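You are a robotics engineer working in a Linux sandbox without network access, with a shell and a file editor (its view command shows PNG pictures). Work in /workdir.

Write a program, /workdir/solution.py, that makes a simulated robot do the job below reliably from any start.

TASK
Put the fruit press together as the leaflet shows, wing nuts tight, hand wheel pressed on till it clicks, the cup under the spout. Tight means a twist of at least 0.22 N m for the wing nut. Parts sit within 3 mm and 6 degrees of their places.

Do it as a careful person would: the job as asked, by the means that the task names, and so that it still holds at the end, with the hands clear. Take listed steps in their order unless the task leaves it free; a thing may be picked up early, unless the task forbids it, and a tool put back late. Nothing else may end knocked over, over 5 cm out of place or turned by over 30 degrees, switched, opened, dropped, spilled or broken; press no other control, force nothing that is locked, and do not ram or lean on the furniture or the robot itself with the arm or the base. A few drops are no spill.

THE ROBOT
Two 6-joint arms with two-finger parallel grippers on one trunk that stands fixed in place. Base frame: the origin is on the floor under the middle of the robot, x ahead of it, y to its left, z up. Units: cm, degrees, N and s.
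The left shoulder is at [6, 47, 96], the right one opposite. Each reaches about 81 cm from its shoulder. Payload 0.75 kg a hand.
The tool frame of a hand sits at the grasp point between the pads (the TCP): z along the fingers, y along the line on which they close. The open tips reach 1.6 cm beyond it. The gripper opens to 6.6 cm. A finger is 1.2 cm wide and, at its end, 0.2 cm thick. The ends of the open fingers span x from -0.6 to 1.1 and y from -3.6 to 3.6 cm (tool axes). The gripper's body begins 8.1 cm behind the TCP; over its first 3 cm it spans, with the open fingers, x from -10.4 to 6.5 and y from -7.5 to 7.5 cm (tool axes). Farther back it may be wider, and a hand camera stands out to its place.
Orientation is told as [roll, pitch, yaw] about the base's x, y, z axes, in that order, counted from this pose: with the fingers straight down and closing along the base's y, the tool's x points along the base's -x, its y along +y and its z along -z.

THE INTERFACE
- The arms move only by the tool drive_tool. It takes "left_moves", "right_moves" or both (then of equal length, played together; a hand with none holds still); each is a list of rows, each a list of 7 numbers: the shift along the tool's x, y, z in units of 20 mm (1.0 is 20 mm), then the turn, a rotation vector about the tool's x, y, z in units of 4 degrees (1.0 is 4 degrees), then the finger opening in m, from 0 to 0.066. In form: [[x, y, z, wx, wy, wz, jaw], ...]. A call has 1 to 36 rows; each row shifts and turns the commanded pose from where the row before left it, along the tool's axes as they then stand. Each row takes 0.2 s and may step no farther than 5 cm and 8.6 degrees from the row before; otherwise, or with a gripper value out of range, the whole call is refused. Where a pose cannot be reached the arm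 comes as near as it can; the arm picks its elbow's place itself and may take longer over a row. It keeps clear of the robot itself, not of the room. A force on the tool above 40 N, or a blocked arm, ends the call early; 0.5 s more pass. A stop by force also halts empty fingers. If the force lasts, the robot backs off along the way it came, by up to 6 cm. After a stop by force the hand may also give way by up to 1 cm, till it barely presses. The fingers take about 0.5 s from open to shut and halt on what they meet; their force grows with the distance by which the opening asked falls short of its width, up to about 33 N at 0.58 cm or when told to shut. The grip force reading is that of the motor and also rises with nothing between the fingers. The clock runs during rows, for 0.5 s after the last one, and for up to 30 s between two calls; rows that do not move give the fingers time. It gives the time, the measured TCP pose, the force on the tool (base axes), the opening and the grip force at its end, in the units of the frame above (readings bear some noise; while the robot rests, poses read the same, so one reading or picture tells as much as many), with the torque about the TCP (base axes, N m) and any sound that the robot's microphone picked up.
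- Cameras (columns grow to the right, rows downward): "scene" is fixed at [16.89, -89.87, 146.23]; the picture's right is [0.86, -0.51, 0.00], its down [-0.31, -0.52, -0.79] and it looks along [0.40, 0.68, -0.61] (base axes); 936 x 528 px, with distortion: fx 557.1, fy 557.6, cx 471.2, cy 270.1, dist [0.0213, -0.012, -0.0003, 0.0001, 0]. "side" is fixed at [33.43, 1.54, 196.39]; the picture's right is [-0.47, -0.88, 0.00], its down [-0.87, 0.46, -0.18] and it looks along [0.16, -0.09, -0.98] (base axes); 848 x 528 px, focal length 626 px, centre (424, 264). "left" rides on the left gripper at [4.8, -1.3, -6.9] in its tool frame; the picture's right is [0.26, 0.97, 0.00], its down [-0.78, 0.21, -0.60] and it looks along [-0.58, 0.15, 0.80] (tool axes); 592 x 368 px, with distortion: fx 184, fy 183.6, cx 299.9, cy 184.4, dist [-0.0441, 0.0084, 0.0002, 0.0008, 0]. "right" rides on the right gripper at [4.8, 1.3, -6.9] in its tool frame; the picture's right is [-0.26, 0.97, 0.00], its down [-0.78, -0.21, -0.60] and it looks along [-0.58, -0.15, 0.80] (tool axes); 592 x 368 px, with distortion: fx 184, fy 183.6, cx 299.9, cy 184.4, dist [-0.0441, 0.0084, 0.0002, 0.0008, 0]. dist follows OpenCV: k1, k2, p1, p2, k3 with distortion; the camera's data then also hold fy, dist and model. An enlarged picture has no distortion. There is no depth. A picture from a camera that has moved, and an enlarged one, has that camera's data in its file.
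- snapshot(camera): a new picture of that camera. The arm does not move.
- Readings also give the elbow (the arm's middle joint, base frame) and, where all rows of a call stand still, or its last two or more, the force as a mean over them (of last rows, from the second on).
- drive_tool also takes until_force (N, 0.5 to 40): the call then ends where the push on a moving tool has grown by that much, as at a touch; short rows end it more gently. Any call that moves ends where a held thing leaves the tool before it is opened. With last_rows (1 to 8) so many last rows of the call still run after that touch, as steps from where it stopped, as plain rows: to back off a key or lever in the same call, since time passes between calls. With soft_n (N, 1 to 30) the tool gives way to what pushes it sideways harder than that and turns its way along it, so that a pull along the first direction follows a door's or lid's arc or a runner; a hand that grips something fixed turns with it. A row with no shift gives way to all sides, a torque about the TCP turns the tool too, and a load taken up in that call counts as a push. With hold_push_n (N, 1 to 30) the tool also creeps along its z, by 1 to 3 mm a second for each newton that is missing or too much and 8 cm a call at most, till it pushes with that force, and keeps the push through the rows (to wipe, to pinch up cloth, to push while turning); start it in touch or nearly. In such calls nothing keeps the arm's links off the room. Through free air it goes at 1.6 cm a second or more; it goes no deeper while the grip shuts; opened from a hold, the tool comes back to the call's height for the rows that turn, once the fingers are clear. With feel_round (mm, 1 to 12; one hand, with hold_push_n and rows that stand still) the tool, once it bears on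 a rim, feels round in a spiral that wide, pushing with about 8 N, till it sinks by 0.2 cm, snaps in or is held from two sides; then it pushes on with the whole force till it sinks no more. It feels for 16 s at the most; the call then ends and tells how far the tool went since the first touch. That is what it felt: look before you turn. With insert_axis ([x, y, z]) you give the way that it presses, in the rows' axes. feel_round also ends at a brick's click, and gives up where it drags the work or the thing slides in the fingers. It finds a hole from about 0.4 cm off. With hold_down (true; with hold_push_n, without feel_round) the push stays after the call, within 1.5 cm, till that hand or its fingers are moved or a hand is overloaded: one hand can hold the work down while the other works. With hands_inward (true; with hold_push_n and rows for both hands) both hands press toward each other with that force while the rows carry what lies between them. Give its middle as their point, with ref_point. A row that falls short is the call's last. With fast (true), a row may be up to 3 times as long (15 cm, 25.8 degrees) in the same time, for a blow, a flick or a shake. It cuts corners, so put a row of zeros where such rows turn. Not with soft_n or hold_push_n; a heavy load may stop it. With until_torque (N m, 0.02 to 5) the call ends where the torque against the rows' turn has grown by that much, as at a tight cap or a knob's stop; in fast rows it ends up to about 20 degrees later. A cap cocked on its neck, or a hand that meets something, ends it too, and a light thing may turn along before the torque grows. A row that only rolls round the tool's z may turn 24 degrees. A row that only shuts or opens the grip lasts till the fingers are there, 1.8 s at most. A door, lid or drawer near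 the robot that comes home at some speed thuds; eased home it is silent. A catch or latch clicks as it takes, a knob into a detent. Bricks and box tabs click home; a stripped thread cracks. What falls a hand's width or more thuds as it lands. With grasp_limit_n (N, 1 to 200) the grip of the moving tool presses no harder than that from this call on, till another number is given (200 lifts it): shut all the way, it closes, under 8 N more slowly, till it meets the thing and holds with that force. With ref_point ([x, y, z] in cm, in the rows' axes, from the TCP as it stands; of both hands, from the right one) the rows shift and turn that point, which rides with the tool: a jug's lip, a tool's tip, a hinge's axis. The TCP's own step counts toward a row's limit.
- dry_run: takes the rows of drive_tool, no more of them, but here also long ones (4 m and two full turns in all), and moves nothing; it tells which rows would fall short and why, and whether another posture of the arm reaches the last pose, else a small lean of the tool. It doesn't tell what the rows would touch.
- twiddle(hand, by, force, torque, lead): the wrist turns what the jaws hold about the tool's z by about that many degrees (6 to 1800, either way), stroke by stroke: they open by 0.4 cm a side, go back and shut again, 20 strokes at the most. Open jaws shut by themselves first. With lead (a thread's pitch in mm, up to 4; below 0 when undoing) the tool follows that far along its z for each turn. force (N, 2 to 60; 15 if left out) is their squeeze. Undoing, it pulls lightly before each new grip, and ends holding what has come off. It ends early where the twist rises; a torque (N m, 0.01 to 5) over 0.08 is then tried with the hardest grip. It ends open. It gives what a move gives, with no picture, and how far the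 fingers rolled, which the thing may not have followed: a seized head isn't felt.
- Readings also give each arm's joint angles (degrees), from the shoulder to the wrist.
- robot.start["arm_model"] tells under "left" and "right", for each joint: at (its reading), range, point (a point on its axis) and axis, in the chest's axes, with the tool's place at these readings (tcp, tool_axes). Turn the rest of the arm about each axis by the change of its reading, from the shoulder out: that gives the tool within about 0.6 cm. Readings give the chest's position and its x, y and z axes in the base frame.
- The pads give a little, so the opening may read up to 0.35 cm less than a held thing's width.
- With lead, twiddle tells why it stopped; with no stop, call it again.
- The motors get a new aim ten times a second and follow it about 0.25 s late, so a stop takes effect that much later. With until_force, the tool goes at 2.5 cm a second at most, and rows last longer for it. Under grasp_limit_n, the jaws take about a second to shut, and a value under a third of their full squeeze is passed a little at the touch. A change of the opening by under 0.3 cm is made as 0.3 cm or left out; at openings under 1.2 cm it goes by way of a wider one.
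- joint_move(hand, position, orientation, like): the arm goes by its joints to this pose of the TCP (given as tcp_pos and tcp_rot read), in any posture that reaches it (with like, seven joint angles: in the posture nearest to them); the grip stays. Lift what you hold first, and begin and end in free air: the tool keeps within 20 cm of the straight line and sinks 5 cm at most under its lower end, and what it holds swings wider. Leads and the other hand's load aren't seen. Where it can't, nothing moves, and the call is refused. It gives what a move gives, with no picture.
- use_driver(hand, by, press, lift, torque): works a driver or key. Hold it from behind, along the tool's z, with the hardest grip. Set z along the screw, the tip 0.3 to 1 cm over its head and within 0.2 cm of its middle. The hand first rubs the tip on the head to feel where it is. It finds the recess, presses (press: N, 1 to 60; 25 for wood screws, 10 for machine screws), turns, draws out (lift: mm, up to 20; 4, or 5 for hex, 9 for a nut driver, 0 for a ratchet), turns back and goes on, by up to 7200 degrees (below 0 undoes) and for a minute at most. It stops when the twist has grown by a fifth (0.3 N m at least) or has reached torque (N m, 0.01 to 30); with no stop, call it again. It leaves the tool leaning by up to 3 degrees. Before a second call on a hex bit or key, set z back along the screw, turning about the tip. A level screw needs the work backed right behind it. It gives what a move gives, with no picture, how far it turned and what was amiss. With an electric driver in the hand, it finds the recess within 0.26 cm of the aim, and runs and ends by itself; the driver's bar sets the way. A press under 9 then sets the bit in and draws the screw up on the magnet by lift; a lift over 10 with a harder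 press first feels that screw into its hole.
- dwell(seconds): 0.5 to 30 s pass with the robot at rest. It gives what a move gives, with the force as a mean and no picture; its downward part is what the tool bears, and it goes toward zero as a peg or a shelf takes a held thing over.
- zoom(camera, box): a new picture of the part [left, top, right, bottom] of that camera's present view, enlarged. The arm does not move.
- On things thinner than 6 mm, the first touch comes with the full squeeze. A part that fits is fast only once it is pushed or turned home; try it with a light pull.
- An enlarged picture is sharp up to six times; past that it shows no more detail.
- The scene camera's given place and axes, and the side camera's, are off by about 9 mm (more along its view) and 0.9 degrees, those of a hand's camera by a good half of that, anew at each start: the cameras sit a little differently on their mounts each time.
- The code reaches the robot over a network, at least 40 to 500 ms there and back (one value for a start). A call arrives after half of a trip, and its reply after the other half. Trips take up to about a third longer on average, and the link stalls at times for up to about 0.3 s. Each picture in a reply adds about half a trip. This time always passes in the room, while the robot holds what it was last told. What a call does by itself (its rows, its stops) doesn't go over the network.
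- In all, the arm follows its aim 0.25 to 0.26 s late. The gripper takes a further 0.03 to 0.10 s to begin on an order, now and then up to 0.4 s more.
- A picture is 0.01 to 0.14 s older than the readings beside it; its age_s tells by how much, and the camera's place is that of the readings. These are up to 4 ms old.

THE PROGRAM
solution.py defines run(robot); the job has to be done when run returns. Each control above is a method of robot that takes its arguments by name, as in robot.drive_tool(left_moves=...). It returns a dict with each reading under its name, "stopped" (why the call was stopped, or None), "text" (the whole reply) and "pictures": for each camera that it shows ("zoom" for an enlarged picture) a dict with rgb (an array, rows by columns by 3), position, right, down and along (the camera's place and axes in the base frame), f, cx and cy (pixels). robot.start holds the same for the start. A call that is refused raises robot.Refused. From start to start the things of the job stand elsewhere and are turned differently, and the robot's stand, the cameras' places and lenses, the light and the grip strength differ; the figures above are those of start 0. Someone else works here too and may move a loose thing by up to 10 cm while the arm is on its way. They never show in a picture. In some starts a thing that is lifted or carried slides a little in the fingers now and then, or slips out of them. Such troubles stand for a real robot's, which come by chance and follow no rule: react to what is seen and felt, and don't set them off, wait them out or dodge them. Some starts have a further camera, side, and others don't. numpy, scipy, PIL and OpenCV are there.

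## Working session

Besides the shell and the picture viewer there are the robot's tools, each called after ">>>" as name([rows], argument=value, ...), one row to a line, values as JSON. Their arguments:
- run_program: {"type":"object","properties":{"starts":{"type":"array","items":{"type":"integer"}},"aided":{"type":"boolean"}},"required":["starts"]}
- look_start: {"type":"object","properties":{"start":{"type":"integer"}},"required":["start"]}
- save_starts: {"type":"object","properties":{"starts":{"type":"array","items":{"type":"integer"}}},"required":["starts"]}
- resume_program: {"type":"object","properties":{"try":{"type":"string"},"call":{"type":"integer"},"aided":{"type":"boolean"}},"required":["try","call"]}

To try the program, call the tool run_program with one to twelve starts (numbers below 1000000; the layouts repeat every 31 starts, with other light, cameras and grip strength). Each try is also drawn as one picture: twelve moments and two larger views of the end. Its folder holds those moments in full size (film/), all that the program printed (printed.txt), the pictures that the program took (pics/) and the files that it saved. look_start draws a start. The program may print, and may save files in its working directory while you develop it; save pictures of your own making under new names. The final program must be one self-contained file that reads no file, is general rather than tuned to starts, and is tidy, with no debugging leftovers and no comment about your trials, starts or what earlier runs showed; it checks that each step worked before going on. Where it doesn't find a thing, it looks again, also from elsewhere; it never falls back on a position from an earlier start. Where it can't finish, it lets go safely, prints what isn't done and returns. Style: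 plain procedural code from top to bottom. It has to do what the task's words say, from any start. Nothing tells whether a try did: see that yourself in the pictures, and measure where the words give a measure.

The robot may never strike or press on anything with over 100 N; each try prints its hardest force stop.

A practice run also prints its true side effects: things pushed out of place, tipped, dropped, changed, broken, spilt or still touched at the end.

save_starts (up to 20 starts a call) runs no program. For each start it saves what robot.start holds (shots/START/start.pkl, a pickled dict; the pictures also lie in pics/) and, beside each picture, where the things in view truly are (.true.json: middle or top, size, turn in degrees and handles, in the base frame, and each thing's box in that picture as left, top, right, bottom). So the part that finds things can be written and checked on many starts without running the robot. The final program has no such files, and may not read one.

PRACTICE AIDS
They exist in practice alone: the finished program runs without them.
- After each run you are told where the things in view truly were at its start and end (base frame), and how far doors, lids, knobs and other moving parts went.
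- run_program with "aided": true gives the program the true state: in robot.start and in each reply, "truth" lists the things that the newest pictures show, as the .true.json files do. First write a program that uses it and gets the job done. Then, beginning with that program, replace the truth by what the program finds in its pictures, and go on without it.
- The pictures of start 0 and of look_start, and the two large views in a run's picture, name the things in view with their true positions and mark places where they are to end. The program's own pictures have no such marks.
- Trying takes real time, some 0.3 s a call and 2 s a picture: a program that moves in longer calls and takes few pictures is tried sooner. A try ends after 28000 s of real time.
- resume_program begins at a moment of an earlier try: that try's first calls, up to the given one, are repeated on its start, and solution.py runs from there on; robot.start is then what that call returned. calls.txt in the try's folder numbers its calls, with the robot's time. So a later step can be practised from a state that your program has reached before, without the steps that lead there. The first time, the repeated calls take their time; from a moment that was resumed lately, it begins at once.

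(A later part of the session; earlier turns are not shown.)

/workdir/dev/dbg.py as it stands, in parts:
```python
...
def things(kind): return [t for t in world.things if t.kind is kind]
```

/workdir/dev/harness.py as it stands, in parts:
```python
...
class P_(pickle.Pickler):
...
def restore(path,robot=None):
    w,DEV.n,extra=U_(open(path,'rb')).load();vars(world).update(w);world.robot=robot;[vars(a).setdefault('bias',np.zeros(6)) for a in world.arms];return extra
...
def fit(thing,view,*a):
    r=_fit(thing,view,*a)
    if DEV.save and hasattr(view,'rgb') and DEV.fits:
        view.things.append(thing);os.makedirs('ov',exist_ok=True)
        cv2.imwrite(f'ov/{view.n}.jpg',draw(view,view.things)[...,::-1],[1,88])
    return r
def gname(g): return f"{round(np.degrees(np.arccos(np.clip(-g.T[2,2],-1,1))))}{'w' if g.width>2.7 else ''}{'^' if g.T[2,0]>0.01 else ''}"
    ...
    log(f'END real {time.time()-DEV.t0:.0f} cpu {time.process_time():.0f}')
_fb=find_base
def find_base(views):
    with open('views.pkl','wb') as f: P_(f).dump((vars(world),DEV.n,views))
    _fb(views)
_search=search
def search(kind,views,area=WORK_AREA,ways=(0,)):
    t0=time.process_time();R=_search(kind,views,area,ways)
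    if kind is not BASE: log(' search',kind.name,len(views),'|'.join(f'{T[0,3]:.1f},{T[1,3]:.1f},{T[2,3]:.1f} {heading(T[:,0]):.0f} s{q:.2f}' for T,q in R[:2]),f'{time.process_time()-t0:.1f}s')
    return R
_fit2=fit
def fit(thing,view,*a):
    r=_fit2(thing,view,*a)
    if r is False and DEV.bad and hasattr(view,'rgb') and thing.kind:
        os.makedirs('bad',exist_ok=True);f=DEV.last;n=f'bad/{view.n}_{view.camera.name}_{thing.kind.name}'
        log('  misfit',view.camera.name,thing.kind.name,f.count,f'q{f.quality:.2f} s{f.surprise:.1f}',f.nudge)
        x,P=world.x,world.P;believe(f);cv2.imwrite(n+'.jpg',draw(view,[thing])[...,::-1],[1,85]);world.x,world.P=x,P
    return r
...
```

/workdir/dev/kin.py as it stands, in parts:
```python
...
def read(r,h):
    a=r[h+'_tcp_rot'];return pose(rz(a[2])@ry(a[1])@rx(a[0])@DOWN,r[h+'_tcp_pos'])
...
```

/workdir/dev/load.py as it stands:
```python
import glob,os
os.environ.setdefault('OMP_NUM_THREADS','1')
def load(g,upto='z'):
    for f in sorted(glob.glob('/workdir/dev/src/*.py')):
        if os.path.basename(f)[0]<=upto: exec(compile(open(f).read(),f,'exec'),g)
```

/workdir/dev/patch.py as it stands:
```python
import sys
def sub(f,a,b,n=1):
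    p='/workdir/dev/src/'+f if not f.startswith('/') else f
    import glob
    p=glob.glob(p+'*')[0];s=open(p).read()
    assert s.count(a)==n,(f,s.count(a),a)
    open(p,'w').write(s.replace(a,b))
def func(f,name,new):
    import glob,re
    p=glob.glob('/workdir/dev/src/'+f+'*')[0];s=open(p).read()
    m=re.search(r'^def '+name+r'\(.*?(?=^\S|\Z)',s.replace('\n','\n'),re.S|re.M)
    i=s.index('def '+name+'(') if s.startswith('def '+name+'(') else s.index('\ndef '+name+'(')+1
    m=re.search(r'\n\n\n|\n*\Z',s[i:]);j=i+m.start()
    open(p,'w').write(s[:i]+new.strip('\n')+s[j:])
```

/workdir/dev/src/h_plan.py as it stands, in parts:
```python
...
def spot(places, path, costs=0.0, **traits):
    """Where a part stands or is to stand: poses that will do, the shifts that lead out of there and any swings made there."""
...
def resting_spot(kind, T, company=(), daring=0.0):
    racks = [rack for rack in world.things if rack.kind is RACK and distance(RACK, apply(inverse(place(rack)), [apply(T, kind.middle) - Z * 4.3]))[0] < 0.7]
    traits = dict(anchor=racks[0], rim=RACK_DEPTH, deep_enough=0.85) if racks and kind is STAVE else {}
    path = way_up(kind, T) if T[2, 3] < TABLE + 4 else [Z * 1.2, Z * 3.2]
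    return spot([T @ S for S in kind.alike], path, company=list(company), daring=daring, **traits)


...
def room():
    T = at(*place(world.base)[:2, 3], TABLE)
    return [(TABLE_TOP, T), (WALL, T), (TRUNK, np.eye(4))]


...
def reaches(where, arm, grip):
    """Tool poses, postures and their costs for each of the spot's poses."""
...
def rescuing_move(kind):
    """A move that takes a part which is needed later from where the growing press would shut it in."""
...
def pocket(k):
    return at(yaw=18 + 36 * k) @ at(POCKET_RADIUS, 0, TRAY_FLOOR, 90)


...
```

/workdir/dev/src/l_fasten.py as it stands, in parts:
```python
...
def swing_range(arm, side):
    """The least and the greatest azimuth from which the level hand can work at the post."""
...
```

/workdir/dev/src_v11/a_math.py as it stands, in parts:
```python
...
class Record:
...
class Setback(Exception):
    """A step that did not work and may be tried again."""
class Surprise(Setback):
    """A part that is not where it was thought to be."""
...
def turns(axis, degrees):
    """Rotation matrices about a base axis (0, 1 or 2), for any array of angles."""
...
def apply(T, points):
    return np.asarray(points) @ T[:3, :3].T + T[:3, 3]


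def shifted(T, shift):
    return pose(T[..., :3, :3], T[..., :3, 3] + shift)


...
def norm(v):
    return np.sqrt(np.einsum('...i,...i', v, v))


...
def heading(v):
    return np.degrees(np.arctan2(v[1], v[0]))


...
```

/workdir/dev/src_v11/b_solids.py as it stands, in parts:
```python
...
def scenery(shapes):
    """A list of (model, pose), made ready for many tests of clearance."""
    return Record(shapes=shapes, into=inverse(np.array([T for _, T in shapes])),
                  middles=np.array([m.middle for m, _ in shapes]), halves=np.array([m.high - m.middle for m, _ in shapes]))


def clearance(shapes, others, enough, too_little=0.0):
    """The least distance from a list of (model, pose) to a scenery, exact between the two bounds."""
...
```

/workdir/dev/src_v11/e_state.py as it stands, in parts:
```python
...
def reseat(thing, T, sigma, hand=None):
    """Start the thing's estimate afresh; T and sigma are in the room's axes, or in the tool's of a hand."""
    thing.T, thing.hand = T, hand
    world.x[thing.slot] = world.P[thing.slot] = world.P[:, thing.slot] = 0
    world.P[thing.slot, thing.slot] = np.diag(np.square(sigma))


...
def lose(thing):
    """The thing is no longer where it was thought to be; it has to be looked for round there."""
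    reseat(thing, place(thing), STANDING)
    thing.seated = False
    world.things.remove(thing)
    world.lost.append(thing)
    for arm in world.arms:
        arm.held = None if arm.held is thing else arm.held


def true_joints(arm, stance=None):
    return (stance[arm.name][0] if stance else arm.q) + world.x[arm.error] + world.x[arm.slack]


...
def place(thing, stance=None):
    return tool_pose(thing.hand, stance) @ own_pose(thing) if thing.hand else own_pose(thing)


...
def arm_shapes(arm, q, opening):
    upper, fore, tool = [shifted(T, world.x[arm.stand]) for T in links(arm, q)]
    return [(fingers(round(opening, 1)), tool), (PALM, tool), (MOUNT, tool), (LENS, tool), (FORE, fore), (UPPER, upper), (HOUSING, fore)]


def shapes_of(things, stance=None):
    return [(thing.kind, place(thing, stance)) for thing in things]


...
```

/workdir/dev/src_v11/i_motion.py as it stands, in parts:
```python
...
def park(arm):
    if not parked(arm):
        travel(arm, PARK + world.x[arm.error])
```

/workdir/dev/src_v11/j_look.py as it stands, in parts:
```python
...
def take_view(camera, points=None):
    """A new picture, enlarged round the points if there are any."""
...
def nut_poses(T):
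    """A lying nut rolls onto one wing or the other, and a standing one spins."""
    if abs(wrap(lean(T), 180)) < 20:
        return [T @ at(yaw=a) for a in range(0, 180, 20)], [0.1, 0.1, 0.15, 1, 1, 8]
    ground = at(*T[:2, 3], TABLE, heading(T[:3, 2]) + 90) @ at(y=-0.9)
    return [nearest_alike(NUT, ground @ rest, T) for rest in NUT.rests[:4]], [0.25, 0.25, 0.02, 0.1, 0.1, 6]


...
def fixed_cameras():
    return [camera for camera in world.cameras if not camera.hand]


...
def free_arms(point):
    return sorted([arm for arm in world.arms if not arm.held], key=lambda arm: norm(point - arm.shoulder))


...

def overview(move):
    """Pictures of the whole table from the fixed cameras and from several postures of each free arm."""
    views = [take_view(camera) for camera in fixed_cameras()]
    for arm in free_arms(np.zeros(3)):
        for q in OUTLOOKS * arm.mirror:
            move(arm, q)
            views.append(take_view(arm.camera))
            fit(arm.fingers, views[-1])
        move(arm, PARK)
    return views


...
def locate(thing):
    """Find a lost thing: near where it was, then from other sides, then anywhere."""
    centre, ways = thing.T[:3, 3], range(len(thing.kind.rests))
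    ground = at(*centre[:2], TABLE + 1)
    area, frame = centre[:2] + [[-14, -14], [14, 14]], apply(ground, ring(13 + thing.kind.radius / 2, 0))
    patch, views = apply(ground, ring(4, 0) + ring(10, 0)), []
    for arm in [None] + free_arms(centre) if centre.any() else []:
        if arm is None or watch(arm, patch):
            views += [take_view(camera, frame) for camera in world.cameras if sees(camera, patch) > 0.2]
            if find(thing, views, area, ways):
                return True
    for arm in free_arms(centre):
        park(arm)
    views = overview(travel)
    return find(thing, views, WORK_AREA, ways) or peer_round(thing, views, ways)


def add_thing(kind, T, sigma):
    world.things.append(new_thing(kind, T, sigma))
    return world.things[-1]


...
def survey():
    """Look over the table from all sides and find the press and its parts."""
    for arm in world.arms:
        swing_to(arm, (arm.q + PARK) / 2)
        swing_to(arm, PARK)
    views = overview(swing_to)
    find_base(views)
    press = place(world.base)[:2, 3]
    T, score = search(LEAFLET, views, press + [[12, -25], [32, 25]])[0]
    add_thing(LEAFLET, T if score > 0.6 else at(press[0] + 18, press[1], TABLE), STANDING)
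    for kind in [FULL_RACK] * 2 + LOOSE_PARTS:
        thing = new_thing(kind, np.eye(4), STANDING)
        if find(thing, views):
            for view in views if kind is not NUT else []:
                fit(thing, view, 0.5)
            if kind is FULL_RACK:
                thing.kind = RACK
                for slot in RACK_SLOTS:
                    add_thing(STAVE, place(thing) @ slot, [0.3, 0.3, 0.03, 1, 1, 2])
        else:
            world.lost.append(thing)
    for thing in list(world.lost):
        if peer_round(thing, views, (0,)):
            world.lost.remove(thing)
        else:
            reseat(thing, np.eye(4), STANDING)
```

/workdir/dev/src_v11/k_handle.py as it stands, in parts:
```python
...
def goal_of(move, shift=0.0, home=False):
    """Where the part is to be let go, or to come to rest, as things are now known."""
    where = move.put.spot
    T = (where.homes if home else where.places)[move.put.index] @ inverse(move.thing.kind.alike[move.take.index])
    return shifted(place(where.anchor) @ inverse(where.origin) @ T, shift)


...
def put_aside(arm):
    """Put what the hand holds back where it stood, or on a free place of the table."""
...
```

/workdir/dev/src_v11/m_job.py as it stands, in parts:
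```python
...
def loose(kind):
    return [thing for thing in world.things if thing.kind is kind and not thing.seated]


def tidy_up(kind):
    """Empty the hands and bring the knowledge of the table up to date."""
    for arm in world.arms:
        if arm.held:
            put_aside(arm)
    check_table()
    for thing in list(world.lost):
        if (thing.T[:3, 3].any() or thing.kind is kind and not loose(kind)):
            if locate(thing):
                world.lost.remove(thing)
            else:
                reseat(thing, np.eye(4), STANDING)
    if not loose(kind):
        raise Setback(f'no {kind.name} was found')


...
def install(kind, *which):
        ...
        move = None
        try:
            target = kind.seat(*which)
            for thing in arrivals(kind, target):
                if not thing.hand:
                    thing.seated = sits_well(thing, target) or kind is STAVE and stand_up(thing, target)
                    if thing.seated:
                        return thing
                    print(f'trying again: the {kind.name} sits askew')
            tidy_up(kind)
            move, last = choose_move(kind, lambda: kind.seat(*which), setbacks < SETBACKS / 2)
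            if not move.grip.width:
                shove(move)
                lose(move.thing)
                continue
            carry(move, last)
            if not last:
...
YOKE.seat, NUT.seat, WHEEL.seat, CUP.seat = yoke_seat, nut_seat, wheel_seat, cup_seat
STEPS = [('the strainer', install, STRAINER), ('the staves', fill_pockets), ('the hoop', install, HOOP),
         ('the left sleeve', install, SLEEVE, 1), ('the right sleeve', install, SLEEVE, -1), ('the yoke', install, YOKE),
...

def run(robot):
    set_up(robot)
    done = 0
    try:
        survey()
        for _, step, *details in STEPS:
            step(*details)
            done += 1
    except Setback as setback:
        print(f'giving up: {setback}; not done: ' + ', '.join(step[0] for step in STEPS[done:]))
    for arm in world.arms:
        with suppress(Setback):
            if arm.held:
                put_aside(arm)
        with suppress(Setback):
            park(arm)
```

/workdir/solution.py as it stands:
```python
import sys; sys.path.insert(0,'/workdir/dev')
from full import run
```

```bash
cd /workdir/dev; cat > stress.py <<'E'
# planner stress test: surveyed layouts, parts displaced when first approached, nuts roll when put down
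from harness import *
import warnings;warnings.simplefilter("ignore")
S=pickle.load(open('/workdir/dev/surveys.pkl','rb'));M=Record()
def note(s): builtins.print(s,end=' ',flush=True)
def displace(t):
    others=scenery(shapes_of([o for o in world.things if o is not t]));T=place(t)
    for _ in range(100):
        a=M.rng.uniform(0,360);N=shifted(T,apply(at(yaw=a),X*M.rng.uniform(3,10)));p=N[:3,3].copy();N[:3,:3]=turns(2,M.rng.uniform(-30,30))@N[:3,:3]
        if clearance([(t.kind,N)],others,2)>1.0 and place(world.base)[0,3]-23<p[0] and abs(p[1])<60 and min(norm((p-a.shoulder)[:2]) for a in world.arms)<74:
            reseat(t,N,STANDING);return
def roll(t):
    if t.kind is NUT and place(t)[2,3]<76: reseat(t,nut_poses(place(t))[0][M.rng.integers(1,3)],STANDING)
def carry(m,last):
    t=m.thing
    if t.kind is not STAVE and id(t) not in M.met:
        M.met.add(id(t))
        if M.rng.random()<0.7: displace(t);roll(t) if M.rng.random()<0.5 else 0;raise Surprise('')
    if not last or m.cost>12: note(f'{t.kind.name[:3]}:{m.arm.name[0]}{gname(m.grip)}:{m.cost:.0f}'+'>'*(not last))
    if m.put.spot.finish and not last:
        thing,shift=m.put.spot.finish.args;reseat(thing,shifted(place(thing),0.8*shift),STANDING);note('RAKE');return
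    reseat(t,goal_of(m,home=True),STANDING);roll(t)
def shove(m): note('NUDGE');reseat(m.thing,shifted(place(m.thing),0.85*m.take.spot.path[-1]),STANDING);roll(m.thing)
def tighten(arm,nut,side,a):
    r=np.ptp(swing_range(arm,side))
    if r<90: note(f'sw{r:.0f}')
def fill():
    for _ in range(6):
        m=rescuing_move(STAVE)
        if m is NO_WAY: break
        note('!')
        with suppress(Setback): carry(m,False)
    for k,t in enumerate(loose(STAVE)): reseat(t,place(world.base)@pocket(k),STANDING);t.seated=True
def say(s):
    if s!='trying again: ':
        note('{'+s.replace('trying again: ','')[:40]+'}')
        if 'no arm' in s and not M.saved:
            M.saved=True;os.makedirs('st',exist_ok=True)
            with open(f'st/{M.seed}.pkl','wb') as f: P_(f).dump((vars(world),0,None))
def loc_(t): world.things.append(t);return True
import harness
vars(harness).update(carry=carry,shove=shove,tighten=tighten,park=lambda a:0,inspect=lambda *a:0,check_table=lambda:0,survey=lambda:0,set_up=lambda r:0,locate=loc_,print=say,SETBACKS=4)
harness.STEPS[1]=('the staves',fill)
for seed in range(int(sys.argv[1]),int(sys.argv[2])):
    restore(S[seed%31]);world.failures=[];M.rng=np.random.default_rng(seed);M.met=set();M.seed=seed;M.saved=False
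    for a in world.arms: a.q=PARK.copy()
    t0=time.process_time();note(f'{seed} L{seed%31}')
    try: harness.run(None)
    except Exception: traceback.print_exc(limit=-4)
    builtins.print('|',round(time.process_time()-t0),'s',flush=True)
E
(timeout 500 python stress.py 0 40 > st_a.txt 2>&1 &) ; timeout 500 python stress.py 40 80 > st_b.txt 2>&1; cat st_a.txt; echo; cat st_b.txt
```

```text
0 L0 sta:r24:13> RAKE str:l12:6> sle:l12:6> sw84 | 60 s
1 L1 | 17 s
2 L2 | 18 s
3 L3 sle:l33:6> {no arm can bring the nut to its place} {no arm can bring the nut to its place} {no arm can bring the nut to its place} {no arm can bring the nut to its place} {giving up: the nut could not be put in i} | 110 s
4 L4 nut:r100w:10> | 93 s
5 L5 nut:l90w^:10> | 68 s
6 L6 str:l0:5> sw88 | 17 s
7 L7 cup:l42w:7> hoo:r48:20> sw84 whe:r0:7> | 19 s
8 L8 str:l0:5> | 17 s
9 L9 | 14 s
10 L10 
40 L9 {no arm can bring the yoke to its place} {no arm can bring the yoke to its place} {no arm can bring the yoke to its place} {no arm can bring the yoke to its place} {giving up: the yoke could not be put in } | 74 s
41 L10 sle:l57:20> nut:l125w:10> {no arm can bring the nut to its place} {no arm can bring the nut to its place} {no arm can bring the nut to its place} {no arm can bring the nut to its place} {no arm can bring the nut to its place} {giving up: the nut could not be put in i} | 227 s
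42 L11 | 30 s
43 L12 str:l0:4> sle:l24:6> | 22 s
44 L13 sle:r45:13> nut:r48w^:17> | 99 s
45 L14 
```

```bash
cd /workdir/dev; cat > t_st.py <<'E'
from harness import *
NAMES=['fing','palm','mount','lens','fore']
def explain(t,src,grips=None):
    from collections import Counter
    suited=grips or [g for g in t.kind.grips if (src.places[:,2,:3]@g.up).max()>0.98] or t.kind.grips
    oth=[o for o in world.things if o is not t];O=list(zip([o.kind.name for o in oth]+['table','wall','trunk'],[scenery([x]) for x in shapes_of(oth)+room()]))
    for a in world.arms:
        C=[]
        for g in suited:
            tools,Q,c=reaches(src,a,g)
            for k in np.argsort(c)[:3]:
                if np.isfinite(c[k]):
                    sh=arm_shapes(a,Q[k],g.width)[:5]
                    d,nm=min((clearance([s],o,2)-(0.5 if i else 0),NAMES[i]+'/'+on) for i,s in enumerate(sh) for on,o in O);C.append((round(float(d),1),gname(g),nm))
        print('  ',a.name,len(suited),len(C),sorted(C)[::-1][:4])
if __name__=='__main__':
  for s in sys.argv[1:]:
    seed,name=s.split(':');restore(f'st/{seed}.pkl');world.failures=[];B=place(world.base)
    print('==',seed,B[:2,3],[(t.kind.name,place(t)[:2,3]) for t in world.things if not t.seated and t.kind not in(STAVE,BASE,LEAFLET)])
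    for t in world.things:
        if t.kind.name==name and not t.seated:
            print(name,place(t)[:3,3],'yaw',round(heading(place(t)[:,0])),'roll',place(t)[2,:3],'reach',[round(norm((place(t)[:3,3]-a.shoulder)[:2])) for a in world.arms]);explain(t,resting_spot(t.kind,place(t)))
E
python t_st.py 3:nut 40:yoke 41:nut
```

```text
== 3 [50.13 -4.83] [('rack', array([40.98, 23.59])), ('rack', array([ 46.28, -34.81])), ('nut', array([47.76, -8.11])), ('cup', array([40.49,  5.07])), ('wheel', array([ 29.31, -23.01]))]
nut [47.76 -8.11 74.85] yaw -3 roll [0. 1. 0.] reach [57, 69]
   right 300 178 [(-0.7, '54w^', 'mount/yoke'), (-0.9, '61w', 'lens/stave'), (-0.9, '57w', 'mount/table'), (-0.9, '48w^', 'fing/base')]
   left 300 15 [(-1.8, '128w^', 'mount/cup'), (-1.8, '124w^', 'palm/stave'), (-2.2, '139w', 'palm/stave'), (-2.2, '136w', 'mount/yoke')]
== 40 [54.34 -0.33] [('rack', array([43.47, 21.35])), ('rack', array([ 45.19, -30.85])), ('yoke', array([65.  ,  4.46])), ('nut', array([35.26,  8.97])), ('cup', array([45.58, -9.68])), ('wheel', array([ 34.98, -35.59])), ('nut', array([ 34.12, -44.53]))]
yoke [65.    4.46 74.05] yaw -102 roll [0. 0. 1.] reach [78, 73]
   right 216 0 []
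   left 216 49 [(-1.3, '66', 'palm/hoop'), (-1.4, '58', 'palm/sleeve'), (-1.5, '82', 'palm/base'), (-1.5, '74', 'palm/base')]
== 41 [54.81  5.11] [('rack', array([ 51.17, -25.32])), ('rack', array([51.42, 37.08])), ('nut', array([50.87,  8.6 ])), ('cup', array([33.78,  5.5 ])), ('wheel', array([ 37.73, -35.61]))]
nut [50.87  8.6  74.84] yaw 130 roll [-0.34  0.94  0.  ] reach [71, 59]
   right 30 1 [(-2.2, '140w^', 'mount/table')]
   left 30 22 [(-1.6, '135w^', 'palm/base'), (-1.7, '140w', 'palm/base'), (-1.7, '135w', 'lens/base'), (-1.7, '130w^', 'palm/stave')]
```

```bash
cd /workdir/runs; for d in 04[5-9]_start* 05[0-7]_start*; do [ -f $d/log.txt ] || continue; python3 - $d <<'E'
import sys,re
d=sys.argv[1];L=open(d+'/log.txt').read().split('\n')
base=[l for l in L if re.match(r'\[\d+\]\s+base \[',l)]
b=re.findall(r'-?\d+\.\d*',base[0])[:2] if base else ''
for i,l in enumerate(L):
    if 'is not where it was' in l and 'put' not in l:
        lose=[x for x in L[max(0,i-3):i] if 'LOSE' in x];nx=[x for x in L[i+1:i+40] if 'LOCATE' in x or 'MOVE' in x]
        print(d,b,lose[-1][:60] if lose else l,'->',re.sub(r'cost \S+','',nx[0])[:70] if nx else '')
E
done
```

```text
047_start30 ['50.43', '-0.35'] [171]   LOSE nut [ 32.   -23.32  74.86] -> [177]   LOCATE nut True [ 29.52 -29.23  74.84]
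047_start30 ['50.43', '-0.35'] [254]   LOSE nut [ 29.7  -10.47  74.84] -> [261]   LOCATE nut True [ 29.7  -10.74  74.84]
047_start30 ['50.43', '-0.35'] [266]   LOSE nut [ 29.62 -10.93  74.84] -> [273]   LOCATE nut True [ 29.63 -10.89  74.84]
047_start30 ['50.43', '-0.35'] [283]   LOSE nut [ 29.63 -10.56  74.85] -> [291]   LOCATE nut True [ 29.71 -10.8   74.84]
047_start30 ['50.43', '-0.35'] [302]   LOSE nut [ 29.63 -10.55  74.85] -> 
048_start34 ['50.52', '-4.91'] [641]   LOSE stave [41.54 32.48 74.84] -> [649]   LOCATE stave True [38.65 18.14 74.5 ]
048_start37 ['60.39', '-10.44'] [57]   LOSE strainer [41.85 32.94 74.03] -> [64]   LOCATE strainer True [43.51 27.94 74.01]
048_start41 ['54.58', '4.93'] [314]   LOSE stave [38.91 40.   74.  ] -> [324]   LOCATE stave True [38.72 39.77 74.5 ]
049_start79 ['60.22', '5.55'] [68]   LOSE sleeve [55.43 11.11 74.  ] -> [90]   LOCATE sleeve True [52.66 15.66 74.  ]
049_start82 ['50.35', '-10.23'] [47]   LOSE sleeve [44.39 -6.2  74.  ] -> [54]   LOCATE sleeve True [44.38 -6.15 74.  ]
049_start82 ['50.35', '-10.23'] [59]   LOSE sleeve [44.36 -6.17 74.  ] -> [66]   LOCATE sleeve True [45.27 -1.44 74.  ]
049_start82 ['50.35', '-10.23'] [71]   LOSE sleeve [44.37 -6.15 74.  ] -> [78]   LOCATE sleeve True [62.34  1.68 75.  ]
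050_start36 ['51.04', '-5.'] [364]   LOSE nut [31.79 13.62 75.26] -> [371]   LOCATE nut True [33.46  5.7  74.84]
051_start78 ['50.31', '-5.11'] [694]   LOSE yoke [58.28 21.26 74.05] -> [701]   LOCATE yoke True [60.59 15.23 74.  ]
051_start85 ['49.94', '-5.26'] [53]   LOSE strainer [65.02 31.93 73.99] -> [59]   LOCATE strainer True [74.33 30.32 74.  ]
052_start138 ['50.04', '-10.27'] [533]   LOSE hoop [ 66.92 -38.98  74.01] -> [539]   LOCATE hoop True [ 61.29 -38.02  74.  ]
053_start168 ['54.92', '0.21'] [156]   LOSE strainer [43.08 50.49 74.01] -> [162]   LOCATE strainer True [38.71 42.02 74.  ]
053_start236 ['65.76', '-0.06'] [933]   LOSE stave [ 45.09 -27.65  74.  ] -> 
054_start191 ['51.13', '-5.19'] [878]   LOSE nut [31.88 13.45 74.82] -> [883]   LOCATE nut True [35.11  5.27 74.84]
054_start195 ['54.34', '-0.33'] [600]   LOSE hoop [ 64.91 -21.69  73.96] -> [607]   LOCATE hoop True [ 57.9  -21.86  73.98]
054_start206 ['50.14', '-9.87'] [692]   LOSE hoop [ 71.16 -37.58  73.99] -> [698]   LOCATE hoop True [ 65.28 -36.24  74.  ]
054_start211 ['55.1', '-9.89'] [50]   LOSE strainer [53.89 35.12 74.03] -> [56]   LOCATE strainer True [59.58 30.9  74.  ]
054_start217 ['60.56', '-10.'] [242]   LOSE strainer [41.7  35.95 74.06] -> [248]   LOCATE strainer True [48.21 34.02 74.  ]
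055_start248 ['60.31', '-10.22'] [194]   LOSE strainer [41.43 35.76 74.03] -> [202]   LOCATE strainer True [50.   38.67 74.01]
055_start274 ['60.45', '-4.69'] [286]   LOSE stave [ 44.86 -28.    74.  ] -> [294]   LOCATE stave True [ 45.5  -27.52  74.  ]
057_start290 ['44.77', '-0.2'] [847]   LOSE nut [ 25.06 -28.83  74.84] -> [853]   LOCATE nut True [ 22.43 -22.47  74.85]
057_start291 ['55.28', '-9.76'] [191]   LOSE strainer [43.43 45.66 74.  ] -> [200]   LOCATE strainer True [49.71 48.4  74.  ]
057_start303 ['50.43', '0.01'] [509]   LOSE hoop [ 57.02 -22.14  73.95] -> [516]   LOCATE hoop True [ 61.93 -25.81  73.99]
057_start305 ['60.15', '-4.12'] [168]   LOSE stave [ 44.56 -28.    74.  ] -> [176]   LOCATE stave True [ 45.14 -28.04  73.99]
```

```bash
cd /workdir/dev; cat build.py; cat src/a_math.py src/b_solids.py src/c_kinematics.py
```

```text
# build.py [dev]: write solution.py from src/, or the dev stub
import glob,sys
if sys.argv[1:]==['dev']: text="import sys; sys.path.insert(0,'/workdir/dev')\nfrom full import run\n"
else: text=''.join(open(f).read() for f in sorted(glob.glob('/workdir/dev/src/*.py')))
compile(text,'solution.py','exec');open('/workdir/solution.py','w').write(text);print(len(text.split('\n')),'lines')
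from contextlib import suppress
from functools import lru_cache, partial
from itertools import chain, islice, permutations

import cv2
import numpy as np
from scipy.spatial.transform import Rotation

cv2.setNumThreads(1)


class Record:
    def __init__(self, **fields):
        vars(self).update(fields)


class Setback(Exception):
    """A step that did not work and may be tried again."""


class Surprise(Setback):
    """A part that is not where it was thought to be."""


class Bump(Setback):
    """A move that the robot stopped."""


# ---------------------------------------------------------------- poses (cm, degrees)

X, Y, Z = np.eye(3)


def rot(vector):
    return cv2.Rodrigues(np.radians(np.asarray(vector, float)))[0]


def rotvec(R):
    return np.degrees(Rotation.from_matrix(R).as_rotvec())


def turns(axis, degrees):
    """Rotation matrices about a base axis (0, 1 or 2), for any array of angles."""
    c, s = np.cos(np.radians(degrees)), np.sin(np.radians(degrees))
    R = np.zeros(np.shape(degrees) + (3, 3))
    i, j = (axis + 1) % 3, (axis + 2) % 3
    R[..., axis, axis], R[..., i, i], R[..., j, j], R[..., i, j], R[..., j, i] = 1, c, c, -s, s
    return R


def pose(R=np.eye(3), p=np.zeros(3)):
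    T = np.zeros(max(R.shape[:-2], np.shape(p)[:-1], key=len) + (4, 4))
    T[..., :3, :3], T[..., :3, 3], T[..., 3, 3] = R, p, 1
    return T


def at(x=0.0, y=0.0, z=0.0, yaw=0.0):
    return pose(turns(2, yaw), (x, y, z))


def inverse(T):
    return np.linalg.inv(T)


def apply(T, points):
    return np.asarray(points) @ T[:3, :3].T + T[:3, 3]


def shifted(T, shift):
    return pose(T[..., :3, :3], T[..., :3, 3] + shift)


def nudged(T, step):
    """T shifted by step[:3] and turned about its own origin by step[3:], both in world axes."""
    return pose(rot(step[3:]) @ T[:3, :3], T[:3, 3] + step[:3])


def gap(A, B):
    """The step that nudges pose A onto pose B."""
    return np.r_[B[:3, 3] - A[:3, 3], rotvec(B[:3, :3] @ A[:3, :3].T)]


def norm(v):
    return np.sqrt(np.einsum('...i,...i', v, v))


def unit(v):
    return v / np.maximum(norm(v), 1e-9)[..., None]


def heading(v):
    return np.degrees(np.arctan2(v[1], v[0]))


def wrap(angle, period=360.0):
    return (angle + period / 2) % period - period / 2


def lean(T):
    return np.degrees(np.arccos(np.clip(T[2, 2], -1, 1)))


# ---------------------------------------------------------------- solid models
# A model is a set of convex solids and upright drums. Its marks are what a camera can see of it: rows
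# of point, direction and flank. A mark with a flank lies that far beside a drum's axis, on its outline.

def spaced(a, b, step):
    n = int(np.clip(round(norm(b - a) / step), 2, 25 / step))
    return a + np.outer((np.arange(n) + 0.5) / n, b - a)


def line(a, b, flanks=(0.0, 0.0)):
    a, b = np.array(a, float), np.array(b, float)
    points = spaced(a, b, 0.2)
    return Record(marks=np.c_[points, np.tile(unit(b - a), (len(points), 1)), np.linspace(*flanks, len(points))])


def circle(r, z, x=0.0, y=0.0, flank=0.0):
    a = np.linspace(0, 2 * np.pi, int(10 * np.pi * r), endpoint=False)
    return Record(marks=np.c_[x + r * np.cos(a), y + r * np.sin(a), z + 0 * a, -np.sin(a), np.cos(a), 0 * a, flank + 0 * a])


def loft(low, high, marked=True):
    """The convex solid between two matching polygons of up to six corners."""
    low, high = np.array(low, float), np.array(high, float)
    corners = np.vstack([low, high])
    ahead_low, ahead_high = np.roll(low, -1, 0), np.roll(high, -1, 0)
    ends = [np.cross(face[1] - face[0], face[2] - face[1]) for face in (low, high)]
    normals = unit(np.vstack([ends, np.cross(ahead_high - low, high - ahead_low)]))
    normals *= np.sign(np.sum(normals * (np.vstack([low[0], high[0], low]) - corners.mean(0)), 1))[:, None]
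    edges = list(zip(np.vstack([low, high, low]), np.vstack([ahead_low, ahead_high, high])))
    return Record(planes=np.resize(np.c_[normals, (normals @ corners.T).max(1)], (8, 4)), corners=corners,
                  skin=np.vstack([corners] + [spaced(a, b, 0.7) for a, b in edges]),
                  marks=np.vstack([line(a, b).marks for a, b in edges]) if marked else np.zeros((0, 7)))


def prism(outline, z0, z1, place=np.eye(4), marked=True):
    return loft(*[apply(place, [(x, y, z) for x, y in outline]) for z in (z0, z1)], marked)


def box(x0, x1, y0, y1, z0, z1, place=np.eye(4), marked=True):
    return prism([(x0, y0), (x1, y0), (x1, y1), (x0, y1)], z0, z1, place, marked)


def drum(r, z0, z1, x=0.0, y=0.0, bore=0.0, r_top=None, marked=True):
    """An upright cylinder, cone or tube."""
    r_top = r_top or r
    edges = [circle(r, z0, x, y), circle(r_top, z1, x, y)] + [circle(bore, z, x, y) for z in (z0, z1)]
    if z1 - z0 > 0.45:
        edges += [line((x, y, z0), (x, y, z1), (side * r, side * r_top)) for side in (1, -1)]
    rings = [circle(max(r, r_top), z, x, y) for z in np.linspace(z0, z1, 2 + int((z1 - z0) / max(r, 0.7)))]
    return Record(drum=[x, y, z0, z1, r, r_top, bore], skin=np.vstack([c.marks[::2, :3] for c in rings]),
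                  marks=np.vstack([e.marks for e in edges]) if marked else np.zeros((0, 7)))


def model(*solids, **traits):
    convex = [s for s in solids if hasattr(s, 'planes')]
    m = Record(planes=np.array([s.planes for s in convex]).reshape(-1, 8, 4),
               middles=np.array([s.corners.mean(0) for s in convex]).reshape(-1, 3),
               radii=np.array([norm(s.corners - s.corners.mean(0)).max() for s in convex]),
               drums=np.array([s.drum for s in solids if hasattr(s, 'drum')]).reshape(-1, 7),
               skin=np.vstack([s.skin for s in solids if hasattr(s, 'skin')]), **traits)
    marks = np.vstack([s.marks for s in solids])
    marks = marks[(distance(m, marks[:, :3]) > -0.03) | (marks[:, 6] != 0)]
    m.marks = marks[np.random.default_rng(0).permutation(len(marks))]
    m.low, m.high = m.skin.min(0), m.skin.max(0)
    m.middle = (m.low + m.high) / 2
    m.radius = norm(m.skin - m.middle).max()
    return m


def distance(m, points):
    """Signed distance from points (in the model's frame) to the model."""
    d = np.full(len(points), np.inf)
    if len(m.planes):
        d = (m.planes[:, :, :3] @ points.T - m.planes[:, :, 3:]).max(1).min(0)
    if len(m.drums):
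        x, y, z0, z1, r0, r1, bore = m.drums.T[:, :, None]
        r = np.hypot(points[:, 0] - x, points[:, 1] - y)
        side = np.maximum(r - np.maximum(r0, r1), np.where(bore > 0, bore - r, -np.inf))
        end = np.maximum(z0 - points[:, 2], points[:, 2] - z1)
        both = np.hypot(np.maximum(side, 0), np.maximum(end, 0)) + np.minimum(np.maximum(side, end), 0)
        d = np.minimum(d, both.min(0))
    return d


def scenery(shapes):
    """A list of (model, pose), made ready for many tests of clearance."""
    return Record(shapes=shapes, into=inverse(np.array([T for _, T in shapes])),
                  middles=np.array([m.middle for m, _ in shapes]), halves=np.array([m.high - m.middle for m, _ in shapes]))


def clearance(shapes, others, enough, too_little=0.0):
    """The least distance from a list of (model, pose) to a scenery, exact between the two bounds."""
    least = enough
    for a, A in shapes:
        T = others.into @ A
        R, half = T[:, :3, :3], a.high - a.middle
        offset = R @ a.middle + T[:, :3, 3] - others.middles
        apart = np.maximum(np.abs(offset) - np.abs(R) @ half - others.halves,
                           np.abs(offset[:, None] @ R)[:, 0] - (others.halves[:, None] @ np.abs(R))[:, 0] - half).max(1)
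        for k in np.nonzero(apart < max(least, 0))[0]:
            b = others.shapes[k][0]
            for m, points in ((b, apply(T[k], a.skin)), (a, apply(inverse(T[k]), b.skin))):
                inside = np.abs(points - m.middle) < m.high - m.middle + max(least, 0)
                points = points[inside[:, 0] & inside[:, 1] & inside[:, 2]]
                if len(points):
                    least = min(least, distance(m, points).min())
            if least < too_little:
                return least
    return least


def blocks(m, eye, points):
    """Which lines of sight from eye to points (in the model's frame) the model cuts."""
    length = norm(points - eye)
    rays = (points - eye) / length[:, None]
    hidden = np.zeros(len(points), bool)
    if len(m.planes):
        to = m.middles - eye
        i, j = np.nonzero(np.sum(to ** 2, 1) - (rays @ to.T) ** 2 < m.radii ** 2)
        slope = np.einsum('nkc,nc->nk', m.planes[j, :, :3], rays[i])
        t = (m.planes[:, :, 3] - m.planes[:, :, :3] @ eye)[j] / np.where(np.abs(slope) < 1e-9, 1e-9, slope)
        enter = np.maximum(np.where(slope <= -1e-9, t, -np.inf).max(1), 0)
        leave = np.minimum(np.where(slope > -1e-9, t, np.inf).min(1), length[i])
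        hidden[i[leave - enter > 0.04]] = True
    if len(m.drums):
        x, y, z0, z1, r0, r1, bore = m.drums.T[:, :, None]
        flat = rays[:, 0] ** 2 + rays[:, 1] ** 2 + 1e-12
        nearest = ((x - eye[0]) * rays[:, 0] + (y - eye[1]) * rays[:, 1]) / flat
        miss = (x - eye[0]) ** 2 + (y - eye[1]) ** 2 - nearest ** 2 * flat
        rise = np.where(np.abs(rays[:, 2]) < 1e-9, 1e-9, rays[:, 2])
        t0, t1 = (z0 - eye[2]) / rise, (z1 - eye[2]) / rise
        enter, leave = np.maximum(np.minimum(t0, t1), 0), np.minimum(np.maximum(t0, t1), length)
        inside = []
        for r in (np.minimum(r0, r1) - 0.01, bore):
            half = np.sqrt(np.maximum(r ** 2 - miss, 0) / flat)
            inside.append(np.maximum(np.minimum(leave, nearest + half) - np.maximum(enter, nearest - half), 0))
        hidden |= (inside[0] - inside[1] > 0.04).any(0)
    return hidden


def hidden_by(shapes, eye, points):
    hidden = np.zeros(len(points), bool)
    rays = unit(points - eye)
    for m, T in shapes:
        near = ~hidden & (norm(np.cross(apply(T, m.middle) - eye, rays)) < m.radius)
        if near.any():
            hidden[near] = blocks(m, apply(inverse(T), eye), apply(inverse(T), points[near]))
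    return hidden


def seen_from(marks, eye):
    """Where the marks lie for an eye (or an array of eyes) in the model's frame."""
    points, along, flank = marks[:, :3], marks[:, 3:6], marks[:, 6:]
    back = eye[..., None, :] - points
    back = back - along * np.sum(back * along, -1, keepdims=True)
    near = np.minimum(np.abs(flank) / np.maximum(norm(back), 1e-6)[..., None], 1)
    back = unit(back)
    return points + np.abs(flank) * near * back + flank * np.sqrt(1 - near ** 2) * np.cross(along, back)


# ---------------------------------------------------------------- arm kinematics

UPPER_ARM, FOREARM, HAND, BEND, STRETCHED = 30.585, 29.98, 19.96, 11.25, 60.2
LOWEST = np.array([-172.0, -100, 28.0, -170, -100, -170])
HIGHEST = np.array([172.0, 68.8, 170, 170, 121, 170])
LEEWAY = np.array([1.0, 1, 3, 3, 3, 3])
END_STOPS = np.array([-173.0, -101, 20, -173, -103, -173]), np.array([173.0, 69.8, 173, 173, 124, 173])
LEAP = 4.0
STIFFNESS = np.array([43, 265, 227, 10.4, 37, 10.4])
FINGERS_DOWN = np.diag([-1.0, 1, -1])


def links(arm, q):
    """Poses of the upper arm (at the shoulder), the forearm (at the elbow) and the tool."""
    swing = turns(2, q[..., 0])
    upper = swing @ turns(1, q[..., 1] + BEND)
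    elbow = arm.shoulder + upper[..., 2] * UPPER_ARM
    fore = swing @ turns(1, q[..., 1] + q[..., 2]) @ turns(2, q[..., 3])
    tool = fore @ turns(1, q[..., 4]) @ turns(2, q[..., 5])
    tcp = elbow + fore[..., 2] * FOREARM + tool[..., 2] * HAND
    return pose(upper, arm.shoulder), pose(fore, elbow), pose(tool, tcp)


def forward(arm, q):
    return links(arm, q)[2]


def backward(arm, T, near):
    """The joint angles for tool poses T, with the wrist bent the way that lies nearest to the angles near."""
    w = T[..., :3, 3] - T[..., :3, 2] * HAND - arm.shoulder
    d = np.clip(norm(w), 1.0, STRETCHED)
    swing = np.degrees(np.arctan2(w[..., 1], w[..., 0]))
    drop = np.degrees(np.arccos(unit(w)[..., 2]))
    a = np.degrees(np.arccos(np.clip((UPPER_ARM ** 2 + d * d - FOREARM ** 2) / (2 * UPPER_ARM * d), -1, 1)))
    b = np.degrees(np.arccos(np.clip((FOREARM ** 2 + d * d - UPPER_ARM ** 2) / (2 * FOREARM * d), -1, 1)))
    W = np.swapaxes(turns(2, swing) @ turns(1, drop + b), -1, -2) @ T[..., :3, :3]
    both = [np.stack([swing, drop - a - BEND, a + b + BEND,
                      np.degrees(np.arctan2(s * W[..., 1, 2], s * W[..., 0, 2])),
                      s * np.degrees(np.arccos(np.clip(W[..., 2, 2], -1, 1))),
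                      np.degrees(np.arctan2(s * W[..., 2, 1], -s * W[..., 2, 0]))], -1) for s in (1, -1)]
    return np.where((norm(both[0] - near) <= norm(both[1] - near))[..., None], *both)


def excess(arm, q):
    """By how many leeways true postures lie beyond the joints' working range."""
    q = q - world.x[arm.error]
    return np.maximum(np.max(np.maximum(LOWEST - q, q - HIGHEST) / LEEWAY, -1), 0)


def jacobian(arm, q):
    """How the tool is nudged by one degree of each joint."""
    upper, fore, tool = links(arm, q)
    wrist = tool[:3, 3] - tool[:3, 2] * HAND
    axes = np.array([Z, upper[:3, 1], upper[:3, 1], fore[:3, 2], fore[:3, 1], tool[:3, 2]])
    pivots = np.array([arm.shoulder, arm.shoulder, fore[:3, 3], wrist, wrist, wrist])
    return np.hstack([np.radians(np.cross(axes, tool[:3, 3] - pivots)), axes]).T


def read_joints(arm, reply):
    """The motors' angles; the tool's reading has more digits and sharpens them."""
    q = np.array(reply[arm.name + '_joint angles'])[[0, 1, 3, 4, 5, 6]] * arm.mirror
    roll, pitch, yaw = reply[arm.name + '_tcp_rot']
    T = pose(turns(2, yaw) @ turns(1, pitch) @ turns(0, roll) @ FINGERS_DOWN, reply[arm.name + '_tcp_pos'])
    weight = np.array([6, 6, 6, 1, 1, 1])
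    J = jacobian(arm, q) * weight[:, None]
    return q + np.linalg.solve(J.T @ J + np.eye(6), J.T @ (weight * gap(forward(arm, q), T)))
```

```bash
cd /workdir/dev; cat > p29.py <<'E'
from patch import *
func('j_','overview','''def overview(move, turn=0):
    """Pictures of the whole table from the fixed cameras and from several postures of each free arm, turned that far at the shoulder."""
    views = [take_view(camera) for camera in fixed_cameras()]
    for arm in free_arms(np.zeros(3)):
        for q in (OUTLOOKS + [turn, 0, 0, 0, 0, 0]) * arm.mirror:
            move(arm, q)
            views.append(take_view(arm.camera))
            fit(arm.fingers, views[-1])
        move(arm, PARK)
    return views
''')
sub('j_',"    views = overview(travel)\n","    views = overview(travel, world.random.uniform(-15, 0))\n")
func('j_','find_base','''def find_base(views):
    """Tells whether at least two of the views agree on where the press stands."""
    guesses = sorted([search(BASE, [view])[0] + (view,) for view in views], key=lambda guess: -guess[1])
    before = world.x, world.P.copy()
    world.base = add_thing(BASE, guesses[0][0], [6, 6, 0.02, 0.1, 0.1, 8])
    if sum(bool(fit(world.base, view, 0.4)) for _, _, view in guesses) >= 2:
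        return True
    world.things.pop()
    world.x, world.P = before
    return False
''')
sub('j_','''    views = overview(swing_to)
    find_base(views)
    press = place(world.base)[:2, 3]
    T, score = search(LEAFLET, views, press + [[12, -25], [32, 25]])[0]
    add_thing(LEAFLET, T if score > 0.6 else at(press[0] + 18, press[1], TABLE), STANDING)
''','''    for turn in (0, -8, -16):
        views = overview(swing_to, turn)
        if find_base(views):
            break
    else:
        raise Setback('the press was not found')
    press = place(world.base)[:2, 3]
    T, score = search(LEAFLET, views, press + [[12, -25], [32, 25]])[0]
    # Unless the leaflet shows clearly, the arms keep out of all the room behind the press.
    add_thing(LEAFLET, T if score > 0.6 else at(press[0] + 18, press[1], TABLE), STANDING)
''')
sub('m_','''    for arm in world.arms:
        with suppress(Setback):
            if arm.held:
                put_aside(arm)
        with suppress(Setback):
            park(arm)
''','''    if world.things:
        withdraw()
''')
sub('m_','''def run(robot):''','''def withdraw():
    """Put down whatever is still held and take both hands well clear of the press."""
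    for arm in world.arms * 4:
        with suppress(Setback):
            if arm.held:
                put_aside(arm)
            park(arm)


def run(robot):''')
sub('m_','''        if (thing.T[:3, 3].any() or thing.kind is kind and not loose(kind)):''','''        if thing.T[:3, 3].any() or thing.kind is kind and not loose(kind):''')
sub('a_','''from contextlib import suppress
''','''"""Put the fruit press together: strainer, staves, hoop, sleeves, yoke, wing nuts, hand wheel and cup, in that order.

The parts are found by fitting models of them to the pictures. Each is grasped, measured in the fingers against its seat,
lowered by feel and then looked at. A step that did not work is planned anew from what the cameras show.
"""
from contextlib import suppress
''')
E
python p29.py; sed -i "s/^    _fb(views)/    return _fb(views)/" harness.py; grep -n "_fb" harness.py; grep -h "search leaflet" ../runs/05[57]_start*/log.txt | awk '{print $7}' | cut -d'|' -f1 | sort | tr '\n' ' '
sed -i 's/if clearance(\[(t.kind,N)\],others,2)>1.0 and/if clearance([(t.kind,shifted(N,Z*z)) for z in (0,2.5,5)],others,2)>1.0 and/' stress.py; python build.py; python - <<'E'
import re
s=open('/workdir/solution.py').read()
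names=re.findall(r'^def (\w+)',s,re.M)
print([n for n in names if len(re.findall(r'\b'+n+r'\b',s))<2])
C=set(re.findall(r'\b[A-Z][A-Z_]{2,}\b',s));print([c for c in C if len(re.findall(r'\b'+c+r'\b',s))<2])
print(max(map(len,s.split('\n'))),sum(len(l)>140 for l in s.split('\n')))
E
```

```text
75:_fb=find_base
78:    return _fb(views)
s0.97 s1.00 s1.03 s1.04 s1.05 s1.10 s1.11 s1.13 s1.14 s1.15 s1.16 s1.17 s1.17 s1.18 s1.18 s1.22 s1.22 s1.23 s1.26 s1.27 s1.28 s1.29 2541 lines
['run']
['INTER_LINEAR']
159 21
```

```bash
cd /workdir/dev; cat > p30.py <<'E'
from patch import *
sub('j_','''    press = place(world.base)[:2, 3]
    T, score = search(LEAFLET, views, press + [[12, -25], [32, 25]])[0]
    # Unless the leaflet shows clearly, the arms keep out of all the room behind the press.
    add_thing(LEAFLET, T if score > 0.6 else at(press[0] + 18, press[1], TABLE), STANDING)
''','''    behind_press = place(world.base)[:2, 3] + [[12, -25], [32, 25]]
    add_thing(LEAFLET, search(LEAFLET, views, behind_press)[0][0], STANDING)
''')
E
python p30.py; python build.py; cp -r src src_v12; rm -rf ../runs/0[0-3]*_start*/rec ../runs/04*_start*/rec; (setsid nohup nice -n 19 python stress.py 100 400 > st_a.txt 2>&1 &)
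```

```text
2539 lines
```

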